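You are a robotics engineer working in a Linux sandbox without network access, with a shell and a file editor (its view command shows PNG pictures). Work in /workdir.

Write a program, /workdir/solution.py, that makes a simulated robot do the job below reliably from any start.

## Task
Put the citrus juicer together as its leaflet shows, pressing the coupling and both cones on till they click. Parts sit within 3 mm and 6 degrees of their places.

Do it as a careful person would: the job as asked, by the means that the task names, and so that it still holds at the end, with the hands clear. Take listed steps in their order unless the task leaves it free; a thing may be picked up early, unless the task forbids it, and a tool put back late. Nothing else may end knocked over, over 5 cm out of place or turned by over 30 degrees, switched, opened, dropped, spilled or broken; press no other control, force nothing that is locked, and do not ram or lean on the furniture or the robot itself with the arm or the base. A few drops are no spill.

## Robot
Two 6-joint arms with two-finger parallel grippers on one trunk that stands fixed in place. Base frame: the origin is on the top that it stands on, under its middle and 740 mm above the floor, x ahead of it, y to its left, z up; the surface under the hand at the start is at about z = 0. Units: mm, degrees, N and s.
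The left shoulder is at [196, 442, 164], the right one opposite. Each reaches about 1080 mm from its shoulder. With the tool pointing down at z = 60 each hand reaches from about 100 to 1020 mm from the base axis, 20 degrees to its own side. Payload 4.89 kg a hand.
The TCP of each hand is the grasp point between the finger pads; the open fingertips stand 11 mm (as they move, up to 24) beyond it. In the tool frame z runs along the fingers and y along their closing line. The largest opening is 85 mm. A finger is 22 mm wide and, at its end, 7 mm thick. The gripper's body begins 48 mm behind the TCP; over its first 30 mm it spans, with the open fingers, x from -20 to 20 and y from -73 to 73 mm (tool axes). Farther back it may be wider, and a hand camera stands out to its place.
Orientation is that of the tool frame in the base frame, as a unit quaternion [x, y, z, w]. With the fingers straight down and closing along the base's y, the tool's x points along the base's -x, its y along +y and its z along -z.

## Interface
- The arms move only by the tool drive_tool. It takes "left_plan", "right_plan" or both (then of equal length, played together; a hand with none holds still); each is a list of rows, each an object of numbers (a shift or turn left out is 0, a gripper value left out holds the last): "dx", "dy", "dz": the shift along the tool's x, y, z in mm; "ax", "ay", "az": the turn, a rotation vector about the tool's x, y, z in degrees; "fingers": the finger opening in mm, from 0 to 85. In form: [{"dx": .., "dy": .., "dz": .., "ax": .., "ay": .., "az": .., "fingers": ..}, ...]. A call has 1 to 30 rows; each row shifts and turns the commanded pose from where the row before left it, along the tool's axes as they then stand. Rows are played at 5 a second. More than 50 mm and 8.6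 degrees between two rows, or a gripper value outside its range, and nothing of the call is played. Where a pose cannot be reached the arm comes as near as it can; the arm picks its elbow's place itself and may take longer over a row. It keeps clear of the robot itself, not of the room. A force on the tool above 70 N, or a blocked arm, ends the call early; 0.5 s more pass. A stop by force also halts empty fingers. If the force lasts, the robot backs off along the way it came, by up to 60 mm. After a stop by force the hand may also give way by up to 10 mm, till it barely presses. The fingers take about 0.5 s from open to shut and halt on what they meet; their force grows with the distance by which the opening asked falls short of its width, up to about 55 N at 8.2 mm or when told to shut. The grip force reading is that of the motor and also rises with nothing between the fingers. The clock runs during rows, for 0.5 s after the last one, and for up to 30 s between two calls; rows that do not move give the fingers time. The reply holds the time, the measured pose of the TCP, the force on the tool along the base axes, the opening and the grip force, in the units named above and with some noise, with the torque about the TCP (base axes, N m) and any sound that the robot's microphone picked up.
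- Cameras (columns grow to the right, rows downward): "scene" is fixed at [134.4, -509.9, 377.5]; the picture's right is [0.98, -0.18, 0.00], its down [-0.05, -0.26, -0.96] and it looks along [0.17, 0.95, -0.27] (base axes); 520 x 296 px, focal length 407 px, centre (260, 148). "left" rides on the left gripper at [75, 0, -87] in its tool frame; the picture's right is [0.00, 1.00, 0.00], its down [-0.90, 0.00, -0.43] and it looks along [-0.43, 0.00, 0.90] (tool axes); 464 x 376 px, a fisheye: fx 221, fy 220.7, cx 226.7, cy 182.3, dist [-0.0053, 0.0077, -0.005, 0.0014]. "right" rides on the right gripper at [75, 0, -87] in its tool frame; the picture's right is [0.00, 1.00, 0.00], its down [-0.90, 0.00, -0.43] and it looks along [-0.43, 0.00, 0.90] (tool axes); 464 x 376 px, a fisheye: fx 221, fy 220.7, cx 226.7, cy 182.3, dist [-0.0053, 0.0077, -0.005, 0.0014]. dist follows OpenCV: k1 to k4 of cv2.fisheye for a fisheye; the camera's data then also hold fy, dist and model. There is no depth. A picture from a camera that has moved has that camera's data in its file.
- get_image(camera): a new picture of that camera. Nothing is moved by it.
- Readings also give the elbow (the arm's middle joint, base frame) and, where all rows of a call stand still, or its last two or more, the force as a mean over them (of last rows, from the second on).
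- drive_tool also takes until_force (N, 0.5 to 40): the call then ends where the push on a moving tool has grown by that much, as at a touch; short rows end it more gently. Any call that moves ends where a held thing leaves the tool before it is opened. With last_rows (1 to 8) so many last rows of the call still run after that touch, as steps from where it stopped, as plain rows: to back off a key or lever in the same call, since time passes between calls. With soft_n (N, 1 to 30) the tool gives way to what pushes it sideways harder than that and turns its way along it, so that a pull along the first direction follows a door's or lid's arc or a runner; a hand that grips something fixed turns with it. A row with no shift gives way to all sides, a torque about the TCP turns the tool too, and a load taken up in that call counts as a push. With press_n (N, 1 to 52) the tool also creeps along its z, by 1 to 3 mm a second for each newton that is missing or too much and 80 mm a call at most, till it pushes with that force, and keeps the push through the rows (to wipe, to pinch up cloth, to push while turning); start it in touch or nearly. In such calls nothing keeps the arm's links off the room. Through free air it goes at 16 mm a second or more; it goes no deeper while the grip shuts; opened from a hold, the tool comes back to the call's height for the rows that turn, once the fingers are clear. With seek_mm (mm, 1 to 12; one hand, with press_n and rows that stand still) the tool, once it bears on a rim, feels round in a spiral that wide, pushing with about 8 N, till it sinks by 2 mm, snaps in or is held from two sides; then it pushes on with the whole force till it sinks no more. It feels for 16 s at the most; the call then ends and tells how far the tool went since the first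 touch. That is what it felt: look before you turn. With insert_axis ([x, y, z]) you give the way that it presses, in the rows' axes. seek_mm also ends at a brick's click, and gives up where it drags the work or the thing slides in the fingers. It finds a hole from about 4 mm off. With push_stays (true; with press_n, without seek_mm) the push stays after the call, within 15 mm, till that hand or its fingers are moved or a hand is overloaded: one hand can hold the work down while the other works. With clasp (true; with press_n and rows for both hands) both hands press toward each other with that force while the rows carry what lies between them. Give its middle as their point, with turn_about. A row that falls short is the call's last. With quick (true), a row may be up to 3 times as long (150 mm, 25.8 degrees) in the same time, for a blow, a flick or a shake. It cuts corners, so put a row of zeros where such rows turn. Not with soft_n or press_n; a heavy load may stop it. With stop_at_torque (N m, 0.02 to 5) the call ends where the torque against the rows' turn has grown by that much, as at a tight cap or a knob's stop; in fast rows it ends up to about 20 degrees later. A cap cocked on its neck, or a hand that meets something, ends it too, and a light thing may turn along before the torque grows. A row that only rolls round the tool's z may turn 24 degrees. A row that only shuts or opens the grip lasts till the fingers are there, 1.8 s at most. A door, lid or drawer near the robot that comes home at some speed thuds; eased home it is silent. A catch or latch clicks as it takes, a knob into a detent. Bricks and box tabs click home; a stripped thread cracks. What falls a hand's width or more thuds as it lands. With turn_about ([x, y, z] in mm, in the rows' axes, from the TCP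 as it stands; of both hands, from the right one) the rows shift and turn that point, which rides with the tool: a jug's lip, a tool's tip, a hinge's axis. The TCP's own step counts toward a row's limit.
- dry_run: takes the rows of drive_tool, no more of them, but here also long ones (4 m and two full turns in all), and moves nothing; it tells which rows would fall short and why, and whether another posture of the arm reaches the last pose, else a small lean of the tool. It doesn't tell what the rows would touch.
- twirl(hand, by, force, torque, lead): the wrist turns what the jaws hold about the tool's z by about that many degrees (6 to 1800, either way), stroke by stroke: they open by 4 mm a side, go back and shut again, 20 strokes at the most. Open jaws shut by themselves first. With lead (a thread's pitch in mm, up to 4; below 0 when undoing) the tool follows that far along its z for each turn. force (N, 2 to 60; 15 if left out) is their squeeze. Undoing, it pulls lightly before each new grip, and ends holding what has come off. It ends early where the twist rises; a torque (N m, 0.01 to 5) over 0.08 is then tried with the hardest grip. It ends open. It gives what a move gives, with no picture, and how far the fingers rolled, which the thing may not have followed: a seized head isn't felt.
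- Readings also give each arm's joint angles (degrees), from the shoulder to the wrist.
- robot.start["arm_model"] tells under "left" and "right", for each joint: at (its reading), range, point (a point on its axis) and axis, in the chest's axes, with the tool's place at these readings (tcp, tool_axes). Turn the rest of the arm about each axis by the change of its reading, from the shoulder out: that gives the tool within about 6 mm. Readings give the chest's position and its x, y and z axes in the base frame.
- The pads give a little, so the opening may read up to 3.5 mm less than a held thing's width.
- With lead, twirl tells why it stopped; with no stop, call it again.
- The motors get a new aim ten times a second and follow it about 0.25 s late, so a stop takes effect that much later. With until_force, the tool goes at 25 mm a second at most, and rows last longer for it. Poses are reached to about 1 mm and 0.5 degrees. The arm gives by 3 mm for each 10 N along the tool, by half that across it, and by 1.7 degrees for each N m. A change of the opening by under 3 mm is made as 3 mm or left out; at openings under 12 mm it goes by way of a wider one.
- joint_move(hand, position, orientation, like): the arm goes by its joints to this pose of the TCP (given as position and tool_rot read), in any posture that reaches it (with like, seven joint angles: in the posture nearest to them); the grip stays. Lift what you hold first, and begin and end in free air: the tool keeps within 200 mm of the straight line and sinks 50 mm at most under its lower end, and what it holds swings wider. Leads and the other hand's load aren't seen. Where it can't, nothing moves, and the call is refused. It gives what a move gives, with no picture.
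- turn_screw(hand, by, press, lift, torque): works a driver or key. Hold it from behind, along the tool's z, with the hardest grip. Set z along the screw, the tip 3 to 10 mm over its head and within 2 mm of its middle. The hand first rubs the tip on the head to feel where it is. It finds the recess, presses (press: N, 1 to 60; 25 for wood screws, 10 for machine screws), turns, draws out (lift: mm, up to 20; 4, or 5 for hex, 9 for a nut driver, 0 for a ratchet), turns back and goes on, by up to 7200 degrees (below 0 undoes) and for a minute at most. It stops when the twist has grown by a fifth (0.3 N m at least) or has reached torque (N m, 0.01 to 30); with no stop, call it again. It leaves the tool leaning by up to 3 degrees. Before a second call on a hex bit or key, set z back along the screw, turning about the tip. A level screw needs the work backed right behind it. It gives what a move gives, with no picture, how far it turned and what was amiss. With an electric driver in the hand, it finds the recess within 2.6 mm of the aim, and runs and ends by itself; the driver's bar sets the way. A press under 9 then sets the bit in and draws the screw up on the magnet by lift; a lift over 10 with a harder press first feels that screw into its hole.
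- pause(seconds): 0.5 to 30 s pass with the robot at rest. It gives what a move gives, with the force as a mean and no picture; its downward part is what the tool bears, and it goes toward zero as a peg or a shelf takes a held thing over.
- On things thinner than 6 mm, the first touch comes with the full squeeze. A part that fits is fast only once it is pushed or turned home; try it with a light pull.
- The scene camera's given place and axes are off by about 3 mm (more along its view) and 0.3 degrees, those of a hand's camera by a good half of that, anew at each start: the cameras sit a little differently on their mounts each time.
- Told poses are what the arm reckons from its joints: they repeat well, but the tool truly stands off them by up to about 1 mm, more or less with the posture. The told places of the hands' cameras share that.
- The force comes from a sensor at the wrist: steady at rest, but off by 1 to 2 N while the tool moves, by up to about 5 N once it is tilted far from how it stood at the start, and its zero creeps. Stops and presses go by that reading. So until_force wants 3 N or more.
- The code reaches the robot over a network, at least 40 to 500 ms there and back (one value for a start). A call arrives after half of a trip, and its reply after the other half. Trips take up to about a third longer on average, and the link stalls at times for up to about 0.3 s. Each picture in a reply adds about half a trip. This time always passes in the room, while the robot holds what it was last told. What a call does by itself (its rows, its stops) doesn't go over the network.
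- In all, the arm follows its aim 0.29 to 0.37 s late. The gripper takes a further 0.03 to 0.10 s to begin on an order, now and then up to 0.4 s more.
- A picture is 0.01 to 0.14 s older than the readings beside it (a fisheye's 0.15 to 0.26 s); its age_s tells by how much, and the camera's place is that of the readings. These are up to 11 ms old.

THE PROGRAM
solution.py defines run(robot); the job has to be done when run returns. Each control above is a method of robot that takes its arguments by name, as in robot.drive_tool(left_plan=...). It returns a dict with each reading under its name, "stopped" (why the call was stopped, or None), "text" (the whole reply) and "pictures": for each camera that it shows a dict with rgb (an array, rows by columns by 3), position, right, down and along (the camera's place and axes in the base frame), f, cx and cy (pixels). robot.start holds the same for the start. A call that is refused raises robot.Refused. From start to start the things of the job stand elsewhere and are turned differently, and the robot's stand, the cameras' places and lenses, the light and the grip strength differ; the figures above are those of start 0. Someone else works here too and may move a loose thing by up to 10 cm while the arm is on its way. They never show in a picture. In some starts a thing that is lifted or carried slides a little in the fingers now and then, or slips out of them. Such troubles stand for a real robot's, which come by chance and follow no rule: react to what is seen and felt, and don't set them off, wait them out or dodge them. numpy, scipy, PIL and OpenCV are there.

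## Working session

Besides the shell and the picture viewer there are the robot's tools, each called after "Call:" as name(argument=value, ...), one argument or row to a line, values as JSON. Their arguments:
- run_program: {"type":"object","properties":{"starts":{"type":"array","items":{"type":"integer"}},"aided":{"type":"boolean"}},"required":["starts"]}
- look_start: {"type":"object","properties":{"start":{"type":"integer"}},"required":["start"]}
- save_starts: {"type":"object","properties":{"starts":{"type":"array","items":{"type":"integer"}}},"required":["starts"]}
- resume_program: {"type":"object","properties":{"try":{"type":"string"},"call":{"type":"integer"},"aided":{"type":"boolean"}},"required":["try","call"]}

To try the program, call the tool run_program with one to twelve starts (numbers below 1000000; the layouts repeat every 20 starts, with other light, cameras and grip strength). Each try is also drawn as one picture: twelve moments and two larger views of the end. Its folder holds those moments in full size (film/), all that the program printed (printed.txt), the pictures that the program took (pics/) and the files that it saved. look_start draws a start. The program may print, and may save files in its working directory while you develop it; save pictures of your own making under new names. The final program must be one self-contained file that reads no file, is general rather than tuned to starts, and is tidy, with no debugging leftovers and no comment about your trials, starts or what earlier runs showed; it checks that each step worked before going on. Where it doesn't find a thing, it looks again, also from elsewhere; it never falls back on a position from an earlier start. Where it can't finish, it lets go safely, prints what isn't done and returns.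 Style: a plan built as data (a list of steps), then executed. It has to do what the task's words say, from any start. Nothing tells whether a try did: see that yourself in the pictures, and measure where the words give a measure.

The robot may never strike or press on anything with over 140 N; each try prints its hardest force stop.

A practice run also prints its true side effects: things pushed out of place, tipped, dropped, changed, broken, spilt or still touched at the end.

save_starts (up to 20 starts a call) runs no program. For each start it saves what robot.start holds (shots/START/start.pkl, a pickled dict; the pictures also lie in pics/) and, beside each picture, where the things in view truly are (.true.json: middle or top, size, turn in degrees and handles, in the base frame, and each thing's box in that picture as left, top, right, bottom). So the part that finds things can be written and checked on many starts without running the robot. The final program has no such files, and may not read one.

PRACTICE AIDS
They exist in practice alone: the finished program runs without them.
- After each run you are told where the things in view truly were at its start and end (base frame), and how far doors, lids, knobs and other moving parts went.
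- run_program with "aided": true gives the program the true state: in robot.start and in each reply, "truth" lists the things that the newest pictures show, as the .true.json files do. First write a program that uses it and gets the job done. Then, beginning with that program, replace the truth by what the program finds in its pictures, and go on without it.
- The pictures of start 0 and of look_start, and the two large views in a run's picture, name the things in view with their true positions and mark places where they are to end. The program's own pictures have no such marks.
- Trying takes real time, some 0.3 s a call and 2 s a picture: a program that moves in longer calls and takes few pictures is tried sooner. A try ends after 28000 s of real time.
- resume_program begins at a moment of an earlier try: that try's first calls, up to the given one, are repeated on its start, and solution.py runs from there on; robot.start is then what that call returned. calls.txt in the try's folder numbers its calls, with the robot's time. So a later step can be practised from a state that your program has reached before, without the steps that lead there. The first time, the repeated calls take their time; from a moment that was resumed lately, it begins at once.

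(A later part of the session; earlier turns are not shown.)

```bash
cd /workdir && cat dev/see.py
```

```text
# ---- Reading pictures ------------------------------------------------------------------------------------------------

# Tints: weights of red, green and blue that set a part off from what lies behind it.
LIGHT, DARK = (0.33, 0.33, 0.33), (-0.33, -0.33, -0.33)
ORANGE, BLUE = (0.7, 0.0, -0.7), (-0.7, 0.0, 0.7)
YELLOW, GREEN = (-0.2, 0.8, -0.6), (-0.5, 0.8, -0.3)


class Look(NamedTuple):
    spot: tuple             # colour, radius and height by which the part is spotted from above
    outlines: list          # convex bodies, each with its tint (None where either side may be the lighter one)
    enough: float           # the match of the outlines from which on the part counts as seen
    marks: list = ()        # outlines that tell how it is turned
    facing: tuple = ()      # the side from which the marks show best
    sides: tuple = ()       # turns from that side, for views whose errors cancel when the marks are measured finely


# Colours: ranges of hue, saturation and brightness, in shares of the bench's colour.
ANY = (-999, 999)
GREENISH = (75, 135), (0.3, 9), ANY
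GLINTING = "bare metal, which has no colour of its own but strong contrasts"
LOOKS = {
    BASKET: Look(
        (None, 60.5, 25.5),
        [(lathe((62.6, 25.7)), LIGHT), (lathe((59.5, 25.5)), DARK), (lathe((6.8, 7.4)), DARK)], 0.17),
    BASE: Look(
        (None, 52, 67.5),
        [(lathe((58, 5), (57.2, 54), (54.2, 67.5)), LIGHT), (lathe((54.2, 67.5)), LIGHT), (lathe((50.1, 67)), DARK)],
        0.21, [(box(range(-36, 37, 12), (-54,), (22, 40)), DARK)], (0, -1, 0.8), (8, -8, 0, 25, -25)),
    RING: Look(
        (((5, 33), (0.2, 9), ANY), 44, 2),
        [(lathe((44.7, 0), (44.7, 3)), ORANGE), (lathe((11.2, 1.5)), BLUE)], 0.5,
        [(box((35.5, 41), (-8, 8), (2, 22)), None), (box((36, 41), (-8, 8), (21,)), LIGHT)],
        (-0.3, 0, 1), (30, -30, 0, 80, -80)),
    LEMON: Look(
        (((38, 64), (0.5, 9), ANY), 27, 14),
        [(lathe((28, 0), (27.3, 13), (22, 26), (13.6, 38), (2, 46)), YELLOW)], 0.55),
    LIME: Look((GREENISH, 20, 10), [(lathe((21.5, 0), (21.8, 2), (16.2, 18), (10.8, 27), (1.8, 34)), YELLOW)], 0.55),
    COVER: Look((GREENISH, 11, 58), [(lathe((10.5, 49), (10.2, 63.5)), GREEN)], 0.5),
    HOLDER: Look(
        (((22, 58), (0.14, 0.5), (0.5, 9)), 25, 16),
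        [(box((-28, 28), (-22, 22), (0, 18)), ORANGE), (box((-28, 28), (-22, 22), (18,)), None)], 0.4),
    COUPLING: Look(((ANY, (-9, 0.45), (-9, 0.65)), 13, 13), [(lathe((10.6, 0), (10.6, 30)), DARK)], 0.55),
    PITCHER: Look(
        (None, 56.5, 59.5),
        [(lathe((58.3, 59.5)), LIGHT), (lathe((54.8, 59.5)), DARK), (lathe((48.3, 2.5)), LIGHT),
         (lathe((15.2, 39.3)), LIGHT), (lathe((11.7, 39.3)), DARK)], 0.14,
        [(box((55, 82), (-3.5, 3.5), (13, 19.5)), LIGHT), (box((55, 91), (-2.5, 2.5), (12, 56)), LIGHT)],
        (0.3, 0.3, 1), (-20, -70, -45, 10, -100)),
    SPINDLE: Look(
        (GLINTING, 20, 7),
        [(lathe((5, 0), (5.4, 18), (5.4, 40)), LIGHT), (lathe((2.8, 18), (2.8, 54)), LIGHT)], 0.2)}
UNDERSIDE = [(lathe((49.5, 0)), LIGHT), (lathe((6.6, 0)), DARK), (lathe((62.6, 16), (62.6, 26)), None)]
# The basket's round edges: radius, height, the face from which they show, and whether they show from the side as well.
BASKET_EDGES = ((62.6, 25.7, 1, True), (62.6, 16, -1, True), (49.5, 0, -1, True),
                (59.5, 25.5, 1, False), (52.5, 18, 1, False))
SOCKET, BORE = [(lathe((5.4, 30)), DARK)], [(lathe((3.7, 30)), DARK)]
PADS = [*((box((-9.6, 10.7), (side * 42.2, side * 44.4), (-27.2, 7.7)), DARK) for side in (-1, 1)),
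        *((box((10.7,), (side * 44.4, side * 49.6), (-27.2, 7.7)), None) for side in (-1, 1))]


def outline(eye, points, spacing=2.5):
    """Evenly spaced points along the edge of a convex body as it is seen from the eye."""
    ahead = unit(points.mean(axis=0) - eye)
    rays = points - eye
    flat = rays @ np.linalg.svd([ahead])[2][1:].T / np.maximum(rays @ ahead, 1)[:, None]
    hull = cv2.convexHull((flat * 1000).astype(np.float32), returnPoints=False)[:, 0]
    hull = np.append(hull, hull[0])
    steps = np.linalg.norm(np.diff(flat[hull], axis=0), axis=1)
    length = np.append(0, np.cumsum(steps)) * np.linalg.norm(points.mean(axis=0) - eye)
    at = np.linspace(0, length[-1], int(np.clip(length[-1] / spacing, 16, 90)), endpoint=False)
    return np.stack([np.interp(at, length, points[hull, axis]) for axis in range(3)], axis=-1)


def doubled(vectors):
    """Vectors of the picture with their angle doubled, so that opposite ones are alike."""
    x, y = np.moveaxis(vectors, -1, 0)
    return np.stack([x * x - y * y, 2 * x * y], axis=-1)


def finger_bodies(gap):
    tip, half = tip_reach(gap), gap / 2
    sizes = ((12, half - 0.5, half + 8, tip - 40, tip + 1), (14, half + 5, half + 15, tip - 50, tip - 14),
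             (19, half, half + 32, tip - 70, tip - 41), (22, 0, 78, -82, -48))
    return [box((-wide, wide), side * np.linspace(inner, outer, 4), (back, front))
            for side in (-1, 1) for wide, inner, outer, back, front in sizes]


class View:
    """A hand camera's picture, the pose that it was taken from, and where in it nothing is in the way."""

    def __init__(self, picture, tool, mount):
        self.rgb = cv2.GaussianBlur(picture["rgb"].astype(np.float32), (0, 0), 0.9)
        self.tool = tool
        self.camera = tool[0] + tool[1] @ mount, np.array([picture[key] for key in ("right", "down", "along")]).T
        self.focal, self.centre = np.array([picture["f"], picture["fy"]]), np.array([picture["cx"], picture["cy"]])
        self.bend = [*picture["dist"][::-1], 1.0]
        rows, columns = np.indices(self.rgb.shape[:2])
        self.shown = (np.hypot(columns - self.centre[0], rows - self.centre[1]) < 1.04 * self.focal[0]).astype(np.uint8)
        self.shown[[0, 1, -2, -1]] = self.shown[:, [0, 1, -2, -1]] = 0
        self.fields = {}

    def project(self, points):
        local = (points - self.camera[0]) @ self.camera[1]
        off = np.maximum(np.hypot(local[..., 0], local[..., 1]), 1e-9)
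        angle = np.arctan2(off, local[..., 2])
        bent = angle * np.polyval(self.bend, np.minimum(angle, 1.3) ** 2)
        return local[..., :2] * (bent / off)[..., None] * self.focal + self.centre

    def sample(self, image, pixels):
        flat = np.asarray(pixels, np.float32).reshape(-1, pixels.shape[-2], 2)
        return cv2.remap(image, flat, None, cv2.INTER_LINEAR).reshape(pixels.shape[:-1] + image.shape[2:])

    def sees(self, points):
        return self.sample(self.shown, self.project(points)) > 0

    def hide(self, points):
        cv2.fillPoly(self.shown, [self.project(outline(self.camera[0], points)).round().astype(np.int32)], 0)

    def hide_balls(self, centres, radii):
        for centre, radius in zip(centres, radii):
            ray = centre - self.camera[0]
            if np.linalg.norm(ray) > radius + 20 and unit(ray) @ self.camera[1][:, 2] > 0:
                self.hide(centre + circle(1.1 * radius, 0, 12)[:, :2] @ np.linalg.svd([ray])[2][1:])

    def blurred(self):
        view = copy.copy(self)
        view.rgb, view.fields = cv2.GaussianBlur(self.rgb, (0, 0), 2), {}
        return view

    def slopes(self, tint):
        """The picture's gradient toward a tint, scaled so that all clear edges are about equally strong."""
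        if tint not in self.fields:
            level = np.sqrt(self.rgb + 4) @ np.float32(tint)
            field = np.dstack([cv2.Scharr(level, -1, 1, 0), cv2.Scharr(level, -1, 0, 1)])
            size = np.linalg.norm(field, axis=-1)
            grain = np.percentile(size[self.shown > 0], 35)
            self.fields[tint] = field / (cv2.dilate(size, np.ones((5, 5))) + 3 * grain)[..., None]
        return self.fields[tint]

    def runs_along(self, loops, blur):
        """At each point of the loops, how much the edges near it run along the loop, and whether it shows."""
        if blur not in self.fields:
            edges = doubled(self.slopes(LIGHT)) * self.shown[..., None]
            self.fields[blur] = blur * cv2.GaussianBlur(edges, (0, 0), blur)
        pixels = self.project(loops)
        tangents = unit(np.roll(pixels, -1, axis=-2) - np.roll(pixels, 1, axis=-2))
        along = -(self.sample(self.fields[blur], pixels) * doubled(tangents)).sum(axis=-1)
        return along, self.sample(self.shown, pixels)

    def from_above(self, image, xs, ys, height=0.0):
        """The image as it would lie on a level plane, and how much each cell of that plane counts."""
        points = box(xs, ys, [height]).reshape(len(xs), len(ys), 3)
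        pixels = self.project(points)
        steep = (self.camera[0][2] - height) / np.linalg.norm(points - self.camera[0], axis=-1)
        return self.sample(image, pixels), np.float32(self.sample(self.shown, pixels) * np.maximum(steep - 0.45, 0))

    def tones(self):
        """The picture in shares of the bench's own colour, which takes the light and the camera's cast out of it."""
        if "tones" not in self.fields:
            xs, ys = np.arange(120, 500, 10), self.camera[0][1] + np.arange(-400, 400, 10)
            colours, weights = self.from_above(self.rgb, xs, ys)
            self.fields["tones"] = self.rgb / np.median(colours[weights >= 0.5 * weights.max()] + 1, axis=0)
        return self.fields["tones"]

    def likeness(self, colour):
        """How much each pixel is of a colour (ranges of hue, saturation and brightness), or else of a light line."""
        if colour is GLINTING:
            level = np.log(self.rgb.mean(axis=-1) + 5)
            return 1.7 * np.tanh(10 * np.abs(cv2.GaussianBlur(level, (0, 0), 0.7) - cv2.GaussianBlur(level, (0, 0), 4)))
        if colour is None:
            level = np.sqrt(self.rgb.mean(axis=-1))
            ridge = level - cv2.GaussianBlur(level, (0, 0), 1.5)
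            return np.tanh(ridge / (3 * np.median(np.abs(ridge[self.shown > 0]))))
        values = cv2.cvtColor(self.tones(), cv2.COLOR_RGB2HSV)
        low, high = np.float32(colour).T
        return np.clip(0.5 + np.minimum(values - low, high - values) / np.float32([10, 0.08, 0.2]), 0, 1).min(axis=-1)

    def matches(self, looks, pose, moves):
        """How well the outlines lie on the picture's edges after each small move, and how many of their points show."""
        total, count = np.zeros(len(moves[0])), 0
        for body, tint in looks:
            points = outline((self.camera[0] - pose[0]) @ pose[1], body)
            pixels = self.project(placed(pose, points))
            normals = unit(np.roll(pixels, -1, axis=0) - np.roll(pixels, 1, axis=0))[:, ::-1] * [1, -1]
            normals *= -np.sign(((pixels - pixels.mean(axis=0)) * normals).sum())
            seen = self.sample(self.shown, pixels) > 0
            if seen.any():
                moved = self.project(placed(compose(pose, moves), points[seen]))
                along = (self.sample(self.slopes(tint or LIGHT), moved) * normals[seen]).sum(axis=-1)
                total += (along if tint else 1.3 * np.abs(along) - 0.3).sum(axis=-1)
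                count += seen.sum()
        return total, count


STILL = np.zeros((1, 3)), np.eye(3)[None]


def match(views, looks, pose, moves=STILL):
    totals, counts = zip(*(view.matches(looks, pose, moves) for view in views))
    return sum(totals) / (sum(counts) + 5)


def best_step(views, looks, pose, steps, pivot):
    """The pose after the step (a shift and a turn about the pivot, in its axes) that matches best, and its match."""
    turns = turn(steps[:, 3:])
    moves = steps[:, :3] + pivot - turns @ pivot, turns
    scores = match(views, looks, pose, moves)
    return compose(pose, pick_out(moves, scores.argmax())), scores.max()


def fit(views, looks, pose, spans, pivot=np.zeros(3)):
    """Shifts and turns a pose within the spans (the longest step of each kind) till its outlines match."""
    spans = np.array(spans, float)
    nearest = min(np.linalg.norm(view.camera[0] - pose[0]) / view.focal[0] for view in views)
    size = max(np.linalg.norm(body - pivot, axis=1).max() for body, _ in looks)
    reach = np.linalg.norm(spans[:, :3], axis=1) + size * np.radians(np.linalg.norm(spans[:, 3:], axis=1))
    counts = np.ceil(reach / (1.5 * nearest)).astype(int)
    for _ in range(4):
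        steps = box(*(np.linspace(-1, 1, 2 * count + 1) for count in counts)) @ spans
        pose, score = best_step(views, looks, pose, steps, pivot)
        spans, counts = 1.1 * spans / counts[:, None], np.full(len(spans), 2)
    return pose, score


CELL = 3.0


def mosaic(views, image_of, xs, ys, height=0.0):
    flat = [view.from_above(image_of(view), xs, ys, height) for view in views]
    return sum(cue * weight for cue, weight in flat) / (sum(weight for _, weight in flat) + 0.02)


def sightings(views, spot, xs, ys, level):
    """The likely places of a spot (colour, radius, height) above a level: a disc of the colour, or a ring of edges."""
    colour, radius, height = spot
    offsets = CELL * np.arange(-int(radius / CELL) - 6, int(radius / CELL) + 7)
    distance = np.hypot(offsets, offsets[:, None])
    inside = np.abs(distance - radius) < 2 if colour is None else distance < radius
    around = np.abs(distance - radius - (7 if colour is None else 11)) < 4
    cue = mosaic(views, lambda view: view.likeness(colour), xs, ys, level + height)
    score = cv2.filter2D(cue, -1, inside / inside.sum() - around / around.sum())
    peaks = np.argwhere(score >= np.maximum(cv2.dilate(score, np.ones((15, 15))), 0.35))
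    return sorted(((score[i, j], np.array([xs[i], ys[j], level + 1])) for i, j in peaks), key=lambda entry: -entry[0])


def bench_edge(views):
    """Where the dark joint between the bench and the wall on the left runs, if it shows."""
    xs, ys = np.arange(130, 560, CELL), np.arange(400, 1300, CELL)
    total, count = np.zeros((2, len(ys)))
    for view in views:
        light, weight = view.from_above(view.tones().mean(axis=-1), xs, ys)
        weight = cv2.erode(weight, np.ones((1, 11)))
        dip = np.minimum(np.roll(light, 4, axis=1), np.roll(light, -4, axis=1)) - light
        total += (weight * np.clip(dip / 0.06, -1, 1)).sum(axis=0)
        count += weight.sum(axis=0)
    score = total / (count + 3)
    return ys[score.argmax()], score.max()


def leaflet_place(views, edge):
    """The front edge and the middle of the white leaflet that stands behind the parts."""
    xs, ys = np.arange(420, 640, CELL), np.arange(edge - 800, edge, CELL)
    light = mosaic(views, lambda view: view.tones().min(axis=-1), xs, ys)
    step = np.clip(np.roll(light, -2, axis=0) - np.roll(light, 2, axis=0), 0, 0.3) / 0.3
    step = cv2.dilate(step, np.ones((3, 1)))[3:-3]
    along = np.abs(CELL * np.arange(-85, 86))
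    score = ndimage.correlate1d(step, np.where(along < 210, 1.0, -1.0) / (420 / CELL), axis=1, mode="constant")
    i, j = np.unravel_index(score.argmax(), score.shape)
    return xs[i + 3], ys[j], score[i, j]


YAWS = np.arange(0, 360, 2.0)


def bearings(view, marks, position, slant):
    """For each yaw, how well the marks of a part with that slant match, and how many of their points show."""
    moves = np.zeros((5, 3)), turn(YAWS[:5, None] * UP) @ rz(-YAWS[2])
    result = np.zeros((2, len(YAWS)))
    for first in range(0, len(YAWS), 5):
        pose = position, slant @ rz(YAWS[first + 2])
        result[0, first:first + 5], result[1, first:first + 5] = view.matches(marks, pose, moves)
    return result


def lettering(view, position):
    """The same for the dark brand name on the band round the motor base."""
    band = np.stack([circle(57.8, height, len(YAWS)) for height in range(16, 47)]) @ rz(90)
    rays = view.camera[0] - position - band[15]
    sharpness = (unit(rays) * unit(band[15] * [1, 1, 0])).sum(axis=-1) * view.focal[0] / np.linalg.norm(rays, axis=-1)
    weight = view.sees(position + band[6:-6]).all(axis=0) * np.clip(4 * sharpness - 1, 0, 1)
    light = view.sample(view.rgb, view.project(position + band)).mean(axis=-1) + 1
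    dark = np.clip((1 - light / ndimage.grey_closing(light, (11, 1)))[11:20].max(axis=0) / 0.13, 0, 1)
    return 55 * ndimage.uniform_filter1d([weight * (2 * dark - 1), weight], 29, mode="wrap")


def basket_match(views, poses, edges, blur):
    """For each pose of the basket, how well those of its edges that face a camera lie on edges of the pictures."""
    total, count = 0, 0
    for (radius, height, face, outside), view in itertools.product(edges, views):
        loops = placed(poses, circle(radius, height, 24))
        rays, outward = view.camera[0] - loops, loops - loops.mean(axis=1, keepdims=True)
        facing = face * (rays * poses[1][:, None, :, 2]).sum(axis=-1) > 0
        facing |= outside & ((rays * outward).sum(axis=-1) > 0)
        along, shown = view.runs_along(loops, blur)
        total, count = total + (facing * along).sum(axis=-1), count + (facing * shown).sum(axis=-1)
    return total / (count + 12 * len(edges))


def shows_slots(view, pose):
    """Whether the sixteen slots of the basket's floor are to be seen where the pose has them."""
    points = placed(pose, np.stack([circle(radius, 1.5, 96) for radius in (24, 30, 36)]))
    power = np.abs(np.fft.rfft(view.sample(view.rgb, view.project(points)).mean(axis=(0, 2)))) ** 2
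    return view.sees(points).mean() > 0.7 and power[15:18].sum() > 0.4 * (power[8:40].sum() + 1000)


def hexagon(view, pose):
    """How plainly the hole in the coupling's top has six corners, and by how much they are turned against the pose."""
    rings = placed(pose, np.stack([circle(radius, 30, 60) for radius in (4.7, 5.2, 5.7)]))
    inside, edge, outside = view.sample(view.rgb, view.project(rings)).mean(axis=-1)
    wave = np.fft.rfft(edge)[6] / 30
    return abs(wave) / max((outside - inside).mean(), 0.5), -np.angle(wave, deg=True) / 6
```

```bash
cd /workdir && cat dev/parts.py dev/plan.py
```

```text
# ---- The parts and the ways to grasp them ----------------------------------------------------------------------------

@dataclass(frozen=True)
class Part:
    name: str
    posts: tuple            # (offset along its x, radius, height) of the cylinders that enclose it
    seat: float = 0.0       # height of its foot in the finished juicer
    entry: float = 0.0      # height of its foot where it first meets the parts below
    entered: float = 0.0    # how far short of its seat it is at the most, once it has found its way in
    width: float = 0.0      # across the place where it is gripped
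    grip_at: float = 0.0    # height of the fingers' lowest corner on it
    leans: tuple = (0,)     # how far the tool may lean on it
    bears: float = 9.0      # the push that it takes without shifting in the fingers
    click_at: tuple = ()    # finger opening and height at which it is pressed home
    lies: tuple = ()        # its tilt and the height of its middle when it has fallen over
    rights: tuple = ()      # tilts from which it rocks back onto its foot

    @property
    def radius(self):
        return max(abs(offset) + radius for offset, radius, _ in self.posts)

    @property
    def height(self):
        return max(height for *_, height in self.posts)

    @property
    def size(self):
        return max(self.radius, self.height / 2)


BASE = Part("motor base", ((0, 58, 68), (0, 4, 74)))
HOLDER = Part("spindle holder", ((-10, 29, 18), (10, 29, 18)))
COUPLING = Part("drive coupling", ((0, 11, 30),), seat=62, entry=74, entered=10, width=22, grip_at=8,
                leans=(0, 15, 30, 45), bears=45, click_at=(8, 30), lies=(90, 11))
SPINDLE = Part("drive spindle", ((0, 6.5, 54),), seat=76, entry=92, entered=9, width=13, grip_at=22,
               leans=(0, 10, 20, 30, 40, 50), lies=(90, 6.5))
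PITCHER = Part("juice pitcher", ((0, 58, 60), (76, 14, 56), (-62, 9, 60)), seat=62, entry=92, entered=20, width=30,
               grip_at=22, leans=(0, 8, 16, 24))
BASKET = Part("pulp basket", ((0, 63, 26),), seat=106, entry=116, entered=6.5, width=22, grip_at=2.8,
              leans=(0, 6, 12, 18), lies=(180, 13), rights=(84,))
RING = Part("pulp control ring", ((0, 45, 3), (38, 10, 23)), seat=109, entry=114, entered=3.2, width=6, grip_at=15,
            leans=(0, 10, 20, 30, 40), bears=3.5, lies=(166, 3), rights=(82,))
LIME = Part("lime cone", ((0, 22, 18), (0, 15, 34)), seat=116, entry=130, entered=10, width=36, grip_at=3,
            leans=(0, 10, 20, 30, 38, 45), bears=20, click_at=(12, 31), lies=(115, 15), rights=(30, 42))
LEMON = Part("lemon cone", ((0, 28, 26), (0, 20, 46)), seat=119, entry=135, entered=11, width=56, grip_at=3,
             leans=(0, 10, 20, 30, 38, 45), bears=20, click_at=(16, 42), lies=(122, 20), rights=(25, 38))
COVER = Part("dust cover", ((0, 58, 32), (0, 45, 48), (0, 11, 64)), seat=124, entry=132, entered=5, width=21,
             grip_at=52, leans=(0, 10, 20, 30, 40))

ORDER = (BASE, COUPLING, SPINDLE, PITCHER, BASKET, RING, LIME, LEMON, COVER)
BULKY = ORDER[ORDER.index(PITCHER):]
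# The part whose turn a part takes on in the juicer, and the turn after which it sits the same.
KEYS = {SPINDLE: (COUPLING, 60), PITCHER: (BASE, 360), RING: (PITCHER, 360)}
# What the fingers can meet on top of the juicer: inner radius, outer radius and height of each part's rings.
RELIEF = {BASE: ((-9, 50, 62), (50, 58, 68), (-9, 4, 74)), COUPLING: ((-9, 11, 92),), SPINDLE: ((-9, 5, 130),),
          PITCHER: ((54, 59, 122), (-9, 15, 102)), BASKET: ((-9, 55, 109), (55, 63, 132)), RING: ((-9, 45, 112),),
          LIME: ((-9, 20, 128), (-9, 10, 150)), LEMON: ((-9, 27, 140), (-9, 16, 165))}
# The handle and the tab: how far out and how deep down the fingers straddle them, and their width.
LEVERS = {PITCHER: (80, 42, 8), RING: (40, 17, 20)}
FINGER_HALF = 11.0
HOLDER_FLOOR = 4.0


def standing(x, y, yaw=0.0, height=0.0):
    return np.array([x, y, height], float), rz(yaw)


def lying(part, x, y, yaw):
    """A part that has fallen over, with its middle at x, y and its top facing yaw."""
    tilt, height = part.lies
    axes = rz(yaw) @ ry(tilt) @ rz(180)
    return np.array([x, y, height]) - part.height / 2 * axes[:, 2], axes


def tilted(part, x, y, yaw, tilt):
    """A part on the edge of its foot, from where it comes to stand at x, y."""
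    edge = np.array([part.posts[0][1], 0.0, 0.0])
    return compose(standing(x, y, yaw), (edge - ry(tilt) @ edge, ry(tilt) @ rz(180)))


def end_for_end(part):
    return part.height * UP, np.diag([1.0, -1.0, -1.0])


def is_lying(pose):
    return -0.985 < pose[1][2, 2] < 0.7


def is_toppled(part, pose):
    return bool(part.rights) and pose[1][2, 2] < (-0.5 if part is BASKET else 0.7)


def yaw_of(pose):
    return heading_of(pose[1][:, 2 if is_lying(pose) else 0])


def middle_of(part, pose):
    return pose[0] + part.height / 2 * pose[1][:, 2]


def is_seated(part, pose):
    return abs(pose[0][2] - part.seat) < 0.01


def is_perched(part, pose):
    """Whether the part rests on or against something that isn't its seat."""
    return middle_of(part, pose)[2] > (55 if part.radius < 50 else part.height / 2 + 2) and not is_seated(part, pose)


def way_in(part, pose):
    """The side from which the fingers come at the part."""
    return pose[1][:, 2] * (-1 if is_toppled(part, pose) else 1) if part is BASKET else UP


def untwisted(pose):
    """The pose of a round part with its y level."""
    axis = pose[1][:, 2]
    return pose[0], rz(heading_of(axis)) @ ry(math.degrees(math.acos(np.clip(axis[2], -1, 1)))) @ rz(180)


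def posts_of(part, pose):
    slant = math.hypot(*pose[1][2, :2])
    if part.lies and is_lying(pose):
        top = max(pose[0][2] + part.radius * slant, middle_of(part, pose)[2] + part.lies[1])
        return [(*(pose[0] + share * part.height * pose[1][:, 2])[:2], part.radius + 3, top)
                for share in (0.2, 0.5, 0.8)]
    foot = middle_of(part, pose)[2] - part.height / 2
    return [(*(pose[0] + pose[1] @ [offset, 0, height / 2])[:2], radius + slant * height / 2,
             foot + height + slant * (abs(offset) + radius))
            for offset, radius, height in part.posts]


def balls_of(part):
    balls = []
    for offset, radius, height in part.posts:
        size = min(radius, max(height / 2, 14))
        for level in np.linspace(min(size, height / 2), max(height - size, height / 2), 1 + (height > 2.2 * size)):
            centres = circle(radius - size, level, 10 if radius > size else 1) + [offset, 0, 0]
            balls += [(*centre, 1.15 * size) for centre in centres]
    return np.array(balls)


def tool_on(point, azimuth, lean, gap):
    """The tool pose whose finger ends straddle the upright through point and come down to its height."""
    axes = rz(azimuth) @ ry(lean) @ DOWN
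    inset = FINGER_HALF * max(0.0, 1 - abs(lean) / 45)
    on_pad = [-np.sign(lean) * (FINGER_HALF - inset), 0, tip_reach(gap)]
    return point + UP * inset * math.sin(math.radians(abs(lean))) - axes @ on_pad, axes


class Grasps(NamedTuple):
    tools: tuple            # tool poses in the part's frame
    prices: np.ndarray
    width: float
    seats: bool             # whether the part can be fitted or stood up in this grasp, or only be moved
    play: float = 14.0

    @property
    def opening(self):
        return self.width + self.play

    def only(self, index):
        return self._replace(tools=pick_out(self.tools, index), prices=self.prices[index])


def upright_grasps(point, azimuths, leans, width, seats, aside=0.0):
    """Grasps from above at the point, or so far to either side of it along the fingers' closing line."""
    choices = list(itertools.product(sorted({*leans, *np.negative(leans)}), azimuths, {aside, -aside}))
    tools = [tool_on(point + side * rz(azimuth)[:, 1], azimuth, lean, width) for lean, azimuth, side in choices]
    prices = [12 * abs(lean) / max(leans) + (lean < 0) for lean, *_ in choices]
    return Grasps(stacked(tools), np.array(prices), width, seats)


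def from_below(part, grasps):
    return grasps._replace(tools=compose(end_for_end(part), grasps.tools))


def side_grasps(part, height, tilts, seats):
    """Grasps round a lying part; tilted toward its top, they let the hand stand it up."""
    tools, width = [], 2 * part.radius
    for tilt in tilts:
        angle = math.radians(tilt)
        depth = min((part.radius - 1 - FINGER_HALF * abs(math.sin(angle))) / math.cos(angle), 8)
        for flip in (0, 180):
            axes = ry(90 - tilt) @ DOWN @ rz(flip)
            tools.append((height * UP - axes[:, 2] * (tip_reach(width) - depth), axes))
    return Grasps(stacked(tools), np.abs(np.repeat(tilts, 2) - tilts[0]) / 3, width, seats)


def grasps_of(part, pose):
    if is_toppled(part, pose) and part is RING:
        return [from_below(part, upright_grasps((x, 0, part.height - 6), (0, 180), leans, 35, seats, 27))
                for x, leans, seats in ((-4, (62, 66, 70), True), (0, (25, 35, 45), False))]
    if is_toppled(part, pose) and part is BASKET:
        by_hole = upright_grasps((0, 0, part.height - 5), range(0, 360, 30), (48, 52, 56), 43, True, 29.5)
        return [from_below(part, by_hole._replace(play=9))]
    if is_toppled(part, pose):
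        return [side_grasps(part, 7, (10, 20, 0, 30, -10, -25, -35, -45, -55), True)]
    if part in (COUPLING, SPINDLE) and is_lying(pose):
        ends = upright_grasps((0, 0, 2), (90, 270), (0, 10, 20, 30, 40, 48), part.height, False)
        height = 16 if part is COUPLING else 26
        return [side_grasps(part, height, (45, 38, 52, 31, 59), True),
                side_grasps(part, height, (0, 15, -15, 30, -30, 45, -45), False),
                ends._replace(tools=compose(inverse(lying(part, 0, 0, 0)), ends.tools), prices=ends.prices + 5)]
    if part is RING:
        return [upright_grasps((38, 0, 15), (90, 270), part.leans, part.width, True),
                upright_grasps((38, 0, 7), (90, 270), part.leans, part.width, False),
                upright_grasps((38, 0, 7), (0, 180), part.leans, 20, False)]
    azimuths = range(15, 360, 30) if part is SPINDLE else range(0, 360, 15)
    around = upright_grasps((0, 0, part.grip_at), azimuths, part.leans, part.width, True)
    if part is BASKET and is_perched(part, pose):
        by_rim = upright_grasps((0, 0, 19), range(0, 360, 15), (0, 15, 30, 45, 55), 4.5, False, 61)
        by_hub = upright_grasps((0, 0, part.grip_at), azimuths, (0, 6), part.width, True)
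        return [by_rim, by_hub] if pose[1][2, 2] > 0.85 else [by_rim]
    if pose[1][2, 2] < 0:
        return [from_below(part, around._replace(seats=False))]
    return [around]


# ---- Choosing hands, grasps and places -------------------------------------------------------------------------------

APPROACH = ((0, 0), (45, 0), (45, 45), (110, 0))
AMPLE = 15.0
SHOULDER_SWEEP = 220.0


class Carry(NamedTuple):
    hand: str
    grasp: Grasps
    goal: tuple
    to_seat: bool


class Planner(Body):
    """Keeps where the parts are, and rates the ways to take them."""

    def __init__(self, robot):
        super().__init__(robot)
        self.where = {}
        self.fitted = [BASE]
        self.keep_free = []

    def note(self, part, pose):
        self.where[part] = pose
        self.room.posts[part] = posts_of(part, pose)
        for hand, arm in self.arms.items() if part is BASE else ():
            near = min(math.dist(arm.root[:2], post[:2]) - post[2] for post in posts_of(PITCHER, pose)) < SHOULDER_SWEEP
            self.cutoffs[hand] = -arm.side * heading_of(pose[0] - arm.root) - 90 if near else -np.inf

    def ahead(self, part):
        """A planner for the time when it is the part's turn; what has yet to be fitted counts in both its places."""
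        later = copy.copy(self)
        later.room, later.where = copy.copy(self.room), dict(self.where)
        later.room.posts, later.fitted = dict(self.room.posts), list(ORDER[:ORDER.index(part)])
        later.room.berth += 5
        for earlier in later.fitted[len(self.fitted):]:
            later.note(earlier, raised(self.where[BASE], earlier.seat))
            later.room.posts[earlier] += self.room.posts[earlier]
        return later

    def open_to(self, hand, joints, at_juicer=False):
        """Which postures are on this side of a juicer in the shoulder's way, and unlike those that weren't reached."""
        allowed = joints[:, 0] > (self.cutoffs[hand] if at_juicer or COUPLING in self.fitted else -np.inf)
        for dead_end in self.dead_ends[hand]:
            allowed &= np.abs(joints - dead_end).max(axis=1) > 15
        return allowed

    def room_for(self, hand, tools, gap, skip, skew=0.05):
        """The least clearance on the way down to each of the tool poses; the fingers have to close about level."""
        slack = np.where((np.abs(tools[1][:, 2, 1]) < skew) & (tools[1][:, 2, 2] < -0.45), AMPLE, -1.0)
        for rise, back in APPROACH:
            alive = np.flatnonzero(slack >= 0)
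            joints = self.arms[hand].joints(*raised(pick_out(tools, alive), rise, back))
            slack[alive] = np.minimum(slack[alive], self.slack(hand, joints, gap, skip=skip, partner=False))
            slack[alive[~self.open_to(hand, joints, BASE in skip)]] = -1
        return np.where(slack >= 0, slack, -np.inf)

    def detour(self, hand, tools):
        """A small price for turning the wrist far from how it stands."""
        return 1.5 * np.sqrt(np.abs(3 - (tools[1] * self.pose(hand)[1]).sum(axis=(-1, -2))))

    def worth(self, hand, part, pose, grasps):
        """How good each grasp is for taking the part from the pose or for leaving it there."""
        skip = {part, HOLDER} if part is SPINDLE and not is_lying(pose) else {part}
        tools = compose(pose, grasps.tools)
        if is_perched(part, pose):
            room = self.room_for(hand, tools, grasps.opening, {part, *self.fitted}, 0.5)
            room += 4 * np.minimum(self.from_juicer(tools, grasps.opening), 3)
            return room - 20 * np.abs(tools[1][:, 2, 1]) - grasps.prices
        if is_seated(part, pose):
            skip |= set(self.fitted) - {RING}
        return self.room_for(hand, tools, grasps.opening, skip) - grasps.prices

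    def from_juicer(self, tools, gap):
        """The hand's clearance from the rims and the hub of the juicer at each of the tool poses."""
        balls = hand_balls(gap)
        x, y, z = np.moveaxis(placed(tools, balls[:, :3]) - self.where[BASE][0], -1, 0)
        gaps = [from_corner(np.maximum(np.hypot(x, y) - outer, inner - np.hypot(x, y)), z - height)
                for part in self.fitted for inner, outer, height in RELIEF[part]]
        return (np.min(gaps, axis=0) - balls[:, 3]).min(axis=-1)

    def best_tool(self, part, grasps, turns=(0,)):
        """The best hand and tool pose (in the part's frame) to work on a seated part while it makes the turns."""
        position, axes = self.where[part]
        worth = {hand: -grasps.prices - self.detour(hand, compose(self.where[part], grasps.tools))
                 - math.dist(self.pose(hand)[0], position) / 30 for hand in HANDS}
        for hand, angle in itertools.product(HANDS, turns):
            tools = compose((position, axes @ rz(angle)), grasps.tools)
            room = self.room_for(hand, tools, grasps.width, [part, *self.fitted])
            worth[hand] += (room + 4 * np.minimum(self.from_juicer(tools, grasps.width), 3)) / len(turns)
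        hand = max(HANDS, key=lambda hand: worth[hand].max())
        if worth[hand].max() < -60:
            raise Trouble(f"no hand reaches the {part.name}")
        return hand, pick_out(grasps.tools, worth[hand].argmax())

    def seats(self, part):
        """The part's possible poses in the juicer, the least turned first; if it is toppled, those that stand it up."""
        if is_toppled(part, self.where[part]):
            spots, spins = self.spots(part, self.where[part][0])[:90:10], range(0, 360, 30 if part is BASKET else 360)
            return [compose(tilted(part, *spot, yaw, tilt), standing(0, 0, spin))
                    for spot, tilt, yaw, spin in itertools.product(spots, part.rights, range(0, 360, 30), spins)]
        key, period = KEYS.get(part, (part, 15))
        yaws = yaw_of(self.where[key]) + np.arange(0, 360, period)
        present = yaw_of(self.where[part]) + 180 * is_lying(self.where[part])
        yaws = sorted(yaws, key=lambda yaw: abs(wrap(yaw - present)))
        return [standing(*self.where[BASE][0][:2], yaw, part.seat) for yaw in yaws]

    def elbow_room(self, part, spots):
        """How far the part would be at each spot from other things and from the shoulders."""
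        shunned = [*(arm.root for arm in self.arms.values()), *self.keep_free]
        gaps = [np.linalg.norm((spots - place)[:, :2], axis=1) - 170 for place in shunned]
        gaps += [self.room.from_things(spots[:, None], 0, {part}), self.room.from_fixtures(spots[:, None], 0)]
        return np.min(gaps, axis=0) - part.size

    def spots(self, part, near):
        """Free places on the bench, the roomy and near ones first."""
        spots = box(range(200, 540, 30), range(-330, 900, 30), [10])
        clear = self.elbow_room(part, spots)
        order = np.argsort(np.linalg.norm((spots - near)[:, :2], axis=1) - 5 * np.minimum(clear, 60))
        return spots[order[clear[order] > 12], :2]

    def resting_poses(self, part, spot):
        lies = part in (COUPLING, SPINDLE) or is_toppled(part, self.where[part])
        return [lying(part, *spot, yaw) if lies else standing(*spot, yaw) for yaw in range(0, 360, 30)]

    def best_seats(self, hand, part, grasps):
        """For each grasp, the worth of its best seat, and that seat."""
        seats = self.seats(part)
        worth, best = np.full(len(grasps.prices), -np.inf), np.zeros(len(grasps.prices), int)
        for index, seat in enumerate(seats):
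            price = 3 * index / len(seats)
            wanting = np.flatnonzero(worth < AMPLE - price)
            value = self.worth(hand, part, seat, grasps.only(wanting)) + grasps.prices[wanting] - price
            better = value > worth[wanting]
            worth[wanting[better]], best[wanting[better]] = value[better], index
        return worth, [seats[index] for index in best]

    def picks(self, part):
        """The hands and grasps that can take the part from where it is, with their worth."""
        pose = self.where[part]
        picks = [(hand, grasps, self.worth(hand, part, pose, grasps) - self.detour(hand, compose(pose, grasps.tools)))
                 for hand in HANDS for grasps in grasps_of(part, pose)]
        return [(hand, grasps.only(worth > -np.inf), worth[worth > -np.inf])
                for hand, grasps, worth in picks if worth.max() > -np.inf]

    def neighbour(self, part):
        """The nearest loose part that could be moved away from this one, if there is any."""
        def distance(other):
            return math.dist(self.where[other][0][:2], self.where[part][0][:2])

        loose = [other for other in BULKY if other not in (*self.fitted, part) and distance(other) < 170]
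        return next((other for other in sorted(loose, key=distance) if self.picks(other)), None)

    def prospects(self, part, spot):
        """A rating of the spot by its room and by the share of turns in which the part could be grasped there."""
        rests = self.resting_poses(part, spot[:2])[::2]
        grasps = grasps_of(part, rests[0])[0]
        share = np.mean([any(self.worth(hand, part, rest, grasps).max() > -np.inf for hand in HANDS) for rest in rests])
        return 100 * share + min(self.elbow_room(part, spot[None])[0], 50) + min(spot[0] - 170, 0)

    def best_nudge(self, part):
        """The best hand, with its first and last pose, to push the part to a better place with the shut fingers."""
        middle, options = middle_of(part, self.where[part]) * [1, 1, 0], []
        tips = upright_grasps((0, 0, 2.5), range(0, 360, 30), (0, 15, 30, 45), 0, False)
        for hand, way, far in itertools.product(HANDS, circle(1, 0, 24), (55, 100)):
            path = middle + np.linspace(30, far, 4)[:, None] * way + 10 * UP
            start, halfway, end = (shifted(tips.tools, middle + (along - part.size) * way)
                                   for along in (-30, far / 2, far - 10))
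            worth = sum(self.room_for(hand, tools, 0, {part}) for tools in (halfway, end))
            worth += self.room_for(hand, start, 0, ()) - tips.prices
            best = worth.argmax()
            if worth[best] > -np.inf and self.room.from_things(path[None], part.size, {part})[0] > -5:
                value = worth[best] / 3 + self.prospects(part, path[-1])
                options.append((value, hand, pick_out(start, best), pick_out(end, best)))
        if not options:
            raise Trouble(f"no hand reaches the {part.name}")
        return max(options, key=lambda option: option[0])[1:]

    def choose(self, part):
        """The next carry: to the part's seat, or else to a place from which a hand can take it there."""
        picks, options, toppled = self.picks(part), [], is_toppled(part, self.where[part])
        for hand, grasps, worth in picks:
            if grasps.seats and (toppled or part is ORDER[len(self.fitted)]):
                at_seat, seats = self.best_seats(hand, part, grasps)
                options += [(value, Carry(hand, grasps.only(i), seats[i], not toppled))
                            for i, value in enumerate(worth + at_seat) if value > -np.inf]
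        if picks and not options:
            options = self.ahead(part).stagings(part, picks)
        if not options:
            raise Trouble(f"no hand reaches the {part.name}")
        return max(options, key=lambda option: option[0])[1]

    def stagings(self, part, picks):
        """Carries to free places from which the part can go on to its seat, with their worth."""
        final = grasps_of(part, self.resting_poses(part, (0, 0))[0])[0]
        finals = {hand: final.only(np.isfinite(self.best_seats(hand, part, final)[0])) for hand in HANDS}
        options = []
        for rank, spot in enumerate(self.spots(part, self.where[part][0])[:120:2]):
            for rest in self.resting_poses(part, spot):
                onward = max(self.worth(hand, part, rest, finals[hand]).max(initial=-np.inf) for hand in HANDS)
                for hand, grasps, worth in picks if onward > -np.inf else ():
                    values = worth + self.worth(hand, part, rest, grasps) + onward - rank
                    options += [(value, Carry(hand, grasps.only(i), rest, False))
                                for i, value in enumerate(values) if value > -np.inf]
            if options and rank >= 3:
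                break
        return options
```

```bash
cd /workdir && ls runs | tail -15; ls runs/052_start455 | head; ls runs/052_start455/film; cat dev/res.py; cat dev/exp_lean.py; cat dev/env.py; tail -30 runs/052_start455/printed.txt | cut -c1-200
```

```text
051_start426
051_start427
051_start428
051_start429
051_start431
051_start436
052_start443
052_start447
052_start451
052_start452
052_start453
052_start454
052_start455
052_start456
054_start447
calls.txt
film
film.png
log.txt
pics
printed.txt
shots.pkl
solution.py
00_0s.png
01_51s.png
02_105s.png
03_172s.png
04_275s.png
05_430s.png
06_591s.png
07_769s.png
08_955s.png
09_1183s.png
10_1457s.png
11_1764s.png

def resumed(robot,run,start,index,body):
    """dev: rebuilds the job's notes as they were at look number index of an earlier try"""
    import re,glob
    d='/workdir/runs/%03d_start%d/'%(run,start); S=pickle.load(open(d+'shots.pkl','rb')); x=S[index]
    first=pickle.load(open('/workdir/shots/%d/start.pkl'%start,'rb'))
    for k in ('arm_model','chest position'): robot.start.setdefault(k,first[k])
    m=re.search(r'wall ([\d.]+) leaflet \((?:np.float64\()?([\d.]+)\)?, (?:np.float64\()?([\d.]+)',open(d+'log.txt').read())
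    def go(job):
        N={p.name:p for p in TN}; job.T=dict(x['truth'])
        job.room.wall=float(m[1]); job.room.leaflet=(float(m[2]),float(m[3])); job.room.right_end=job.room.wall-960
        job.fitted=[N[n] for n in x['fitted']]
        for n,q in x['where'].items(): job.note(N[n],q)
        for y in S[:index+1]:
            h=y['hand']; job.mounts[h]=y['mount']
            job.latest[h]=y['pic'],(np.array(y['state'][h+'_position']),Rotation.from_quat(y['state'][h+'_tool_rot']).as_matrix())
        job.oriented|={BASE,*job.fitted}
        try: body(job)
        finally: job.stand_clear()
    devrun(robot,go)
def body(job):
    seed=int(job.robot.start['pictures']['scene']['rgb'].astype(int).sum()); rng=np.random.default_rng(seed)
    for _,step,*a in PLAN[:5]: getattr(job,step.__name__)(*a)
    part=BASKET
    def drop(_):
        job.make_way(part); goal,to_seat=job.pick(part)
        if not to_seat: job.set_down(goal); return False
        hand,_,grasp=job.held
        for _ in range(60):
            other=[PITCHER,PITCHER,PITCHER,LEMON,LIME,RING,HOLDER,COVER][rng.integers(8)]
            r=rng.uniform(60,100) if other is PITCHER else rng.uniform(25,75)
            t=compose((job.where[other][0]*[1,1,0]+r*rz(rng.uniform(0,360))[:,0]+UP*rng.uniform(140,200),goal[1]),grasp.tools)
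            if job.slack(hand,job.arms[hand].joints(*t),job.gap(hand),job.loads[hand])[0]>0: break
        job.reach(hand,t); job.grip(hand,grasp.width+8); job.say('DROPPED',other.name,round(r)); job.put_back(); return True
    for k in range(4): job.persist(drop,part)
    job.fit(part)
def run(robot): devrun(robot,body)
import sys,pickle,glob,json,time
sys.path.insert(0,'/workdir/dev')
from sheet import *
for f in ('kin','motion','parts','plan','see','eyes','job'): exec(open(f'/workdir/dev/{f}.py').read())
def shots(run,start='*'): return pickle.load(open(glob.glob(f'/workdir/runs/{run:03d}_start{start}/shots.pkl')[0],'rb'))
def bgr(im): return np.ascontiguousarray(np.clip(im,0,255).astype(np.uint8)[...,::-1])
def survey(s):
    f=[g for g in glob.glob(f'/workdir/runs/*_start{s}/shots.pkl') if 9<=int(g.split('/')[3][:3])<=11][0]
    return pickle.load(open(f,'rb'))
_start=pickle.load(open('/workdir/shots/0/start.pkl','rb'))
class _R: start=_start
_B=Body(_R)
MOUNT=np.array([75.,0,-87])
np.set_printoptions(suppress=True,linewidth=170)
def mkview(sh,err=np.zeros(3),fingers=True):
    h=sh['hand']; _B.state=sh['state']
    v=View(sh['pic'],_B.pose(h),MOUNT+err)
    if fingers:
        for b in finger_bodies(_B.gap(h)): v.hide(placed(v.tool,b))
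        balls=joined(_B.shape(h)[:5]+_B.shape(_B.other(h))+[(MAST[None,:,:3],MAST[:,3])])
        v.hide_balls(balls[0][0],balls[1])
    return v
def draw(v,looks,pose,c=None,w=100,px=300,gain=1.0):
    c=pose[0] if c is None else c
    d=unit(c-v.camera[0]); u=unit(v.camera[1][:,0]-d*(v.camera[1][:,0]@d)); t=np.cross(d,u); D=np.linalg.norm(c-v.camera[0])
    g=(np.indices((px,px))[::-1]+.5)*w/px-w/2
    pix=v.project(c+g[0][...,None]*u+g[1][...,None]*t)
    im=bgr(v.sample(v.rgb,pix)*gain); im[v.sample(v.shown,pix)==0,0]=200
    for body,tint in looks:
        P=placed(pose,outline((v.camera[0]-pose[0])@pose[1],body))-v.camera[0]
        for p in np.stack([P@u,P@t],-1)/(P@d)[:,None]*D*px/w+px/2-.5: cv2.circle(im,tuple(np.round(p*16).astype(int)),10,(255,0,255),-1,cv2.LINE_AA,4)
    return im
exec(open('/workdir/dev/truth.py').read())
def allshots(*runs):
    for run in runs:
        for f in sorted(glob.glob(f'/workdir/runs/{run:03d}_start*/shots.pkl')):
            yield int(f.split('/')[3][9:]),pickle.load(open(f,'rb'))
def stretch(im,lo=1,hi=60):
    a,b=np.percentile(im,[lo,hi]); return np.clip((im-a)/(b-a+1e-6)*255,0,255).astype(np.uint8)
PARTS={p.name:p for p in TN}
def calib(S):
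    out={}
    for h in HANDS:
        V=[mkview(x,fingers=False) for x in S if x['tag']=='survey' and x['hand']==h][:1]
        p,sc=fit(V,PADS,V[0].tool,np.c_[np.diag([6,6,7]),np.zeros((3,3))]); out[h]=-compose(inverse(V[0].tool),p)[0]
    return out
def dataset(*runs):
    for run in runs:
        try: C=pickle.load(open(f'/tmp/calib{run}.pkl','rb'))
        except Exception: C={}
        for s,S in allshots(run):
            if s not in C: C[s]=calib(S); pickle.dump(C,open(f'/tmp/calib{run}.pkl','wb'))
            for x in S: x['err']=C[s][x['hand']]; x['start']=s; x['run']=run
            yield s,S
def V(x): return mkview(x,x['err'])
def slides(pose,r): return np.c_[r*pose[1][:2],np.zeros((2,3))]

def NV(x):
    h=x['hand']; _B.state=x['state']; v=View(x['pic'],_B.pose(h),x['mount']); v.shown=np.unpackbits(x['shown'])[:v.shown.size].reshape(v.shown.shape); return v
is_upright=lambda p:p[1][2,2]>0.9
```

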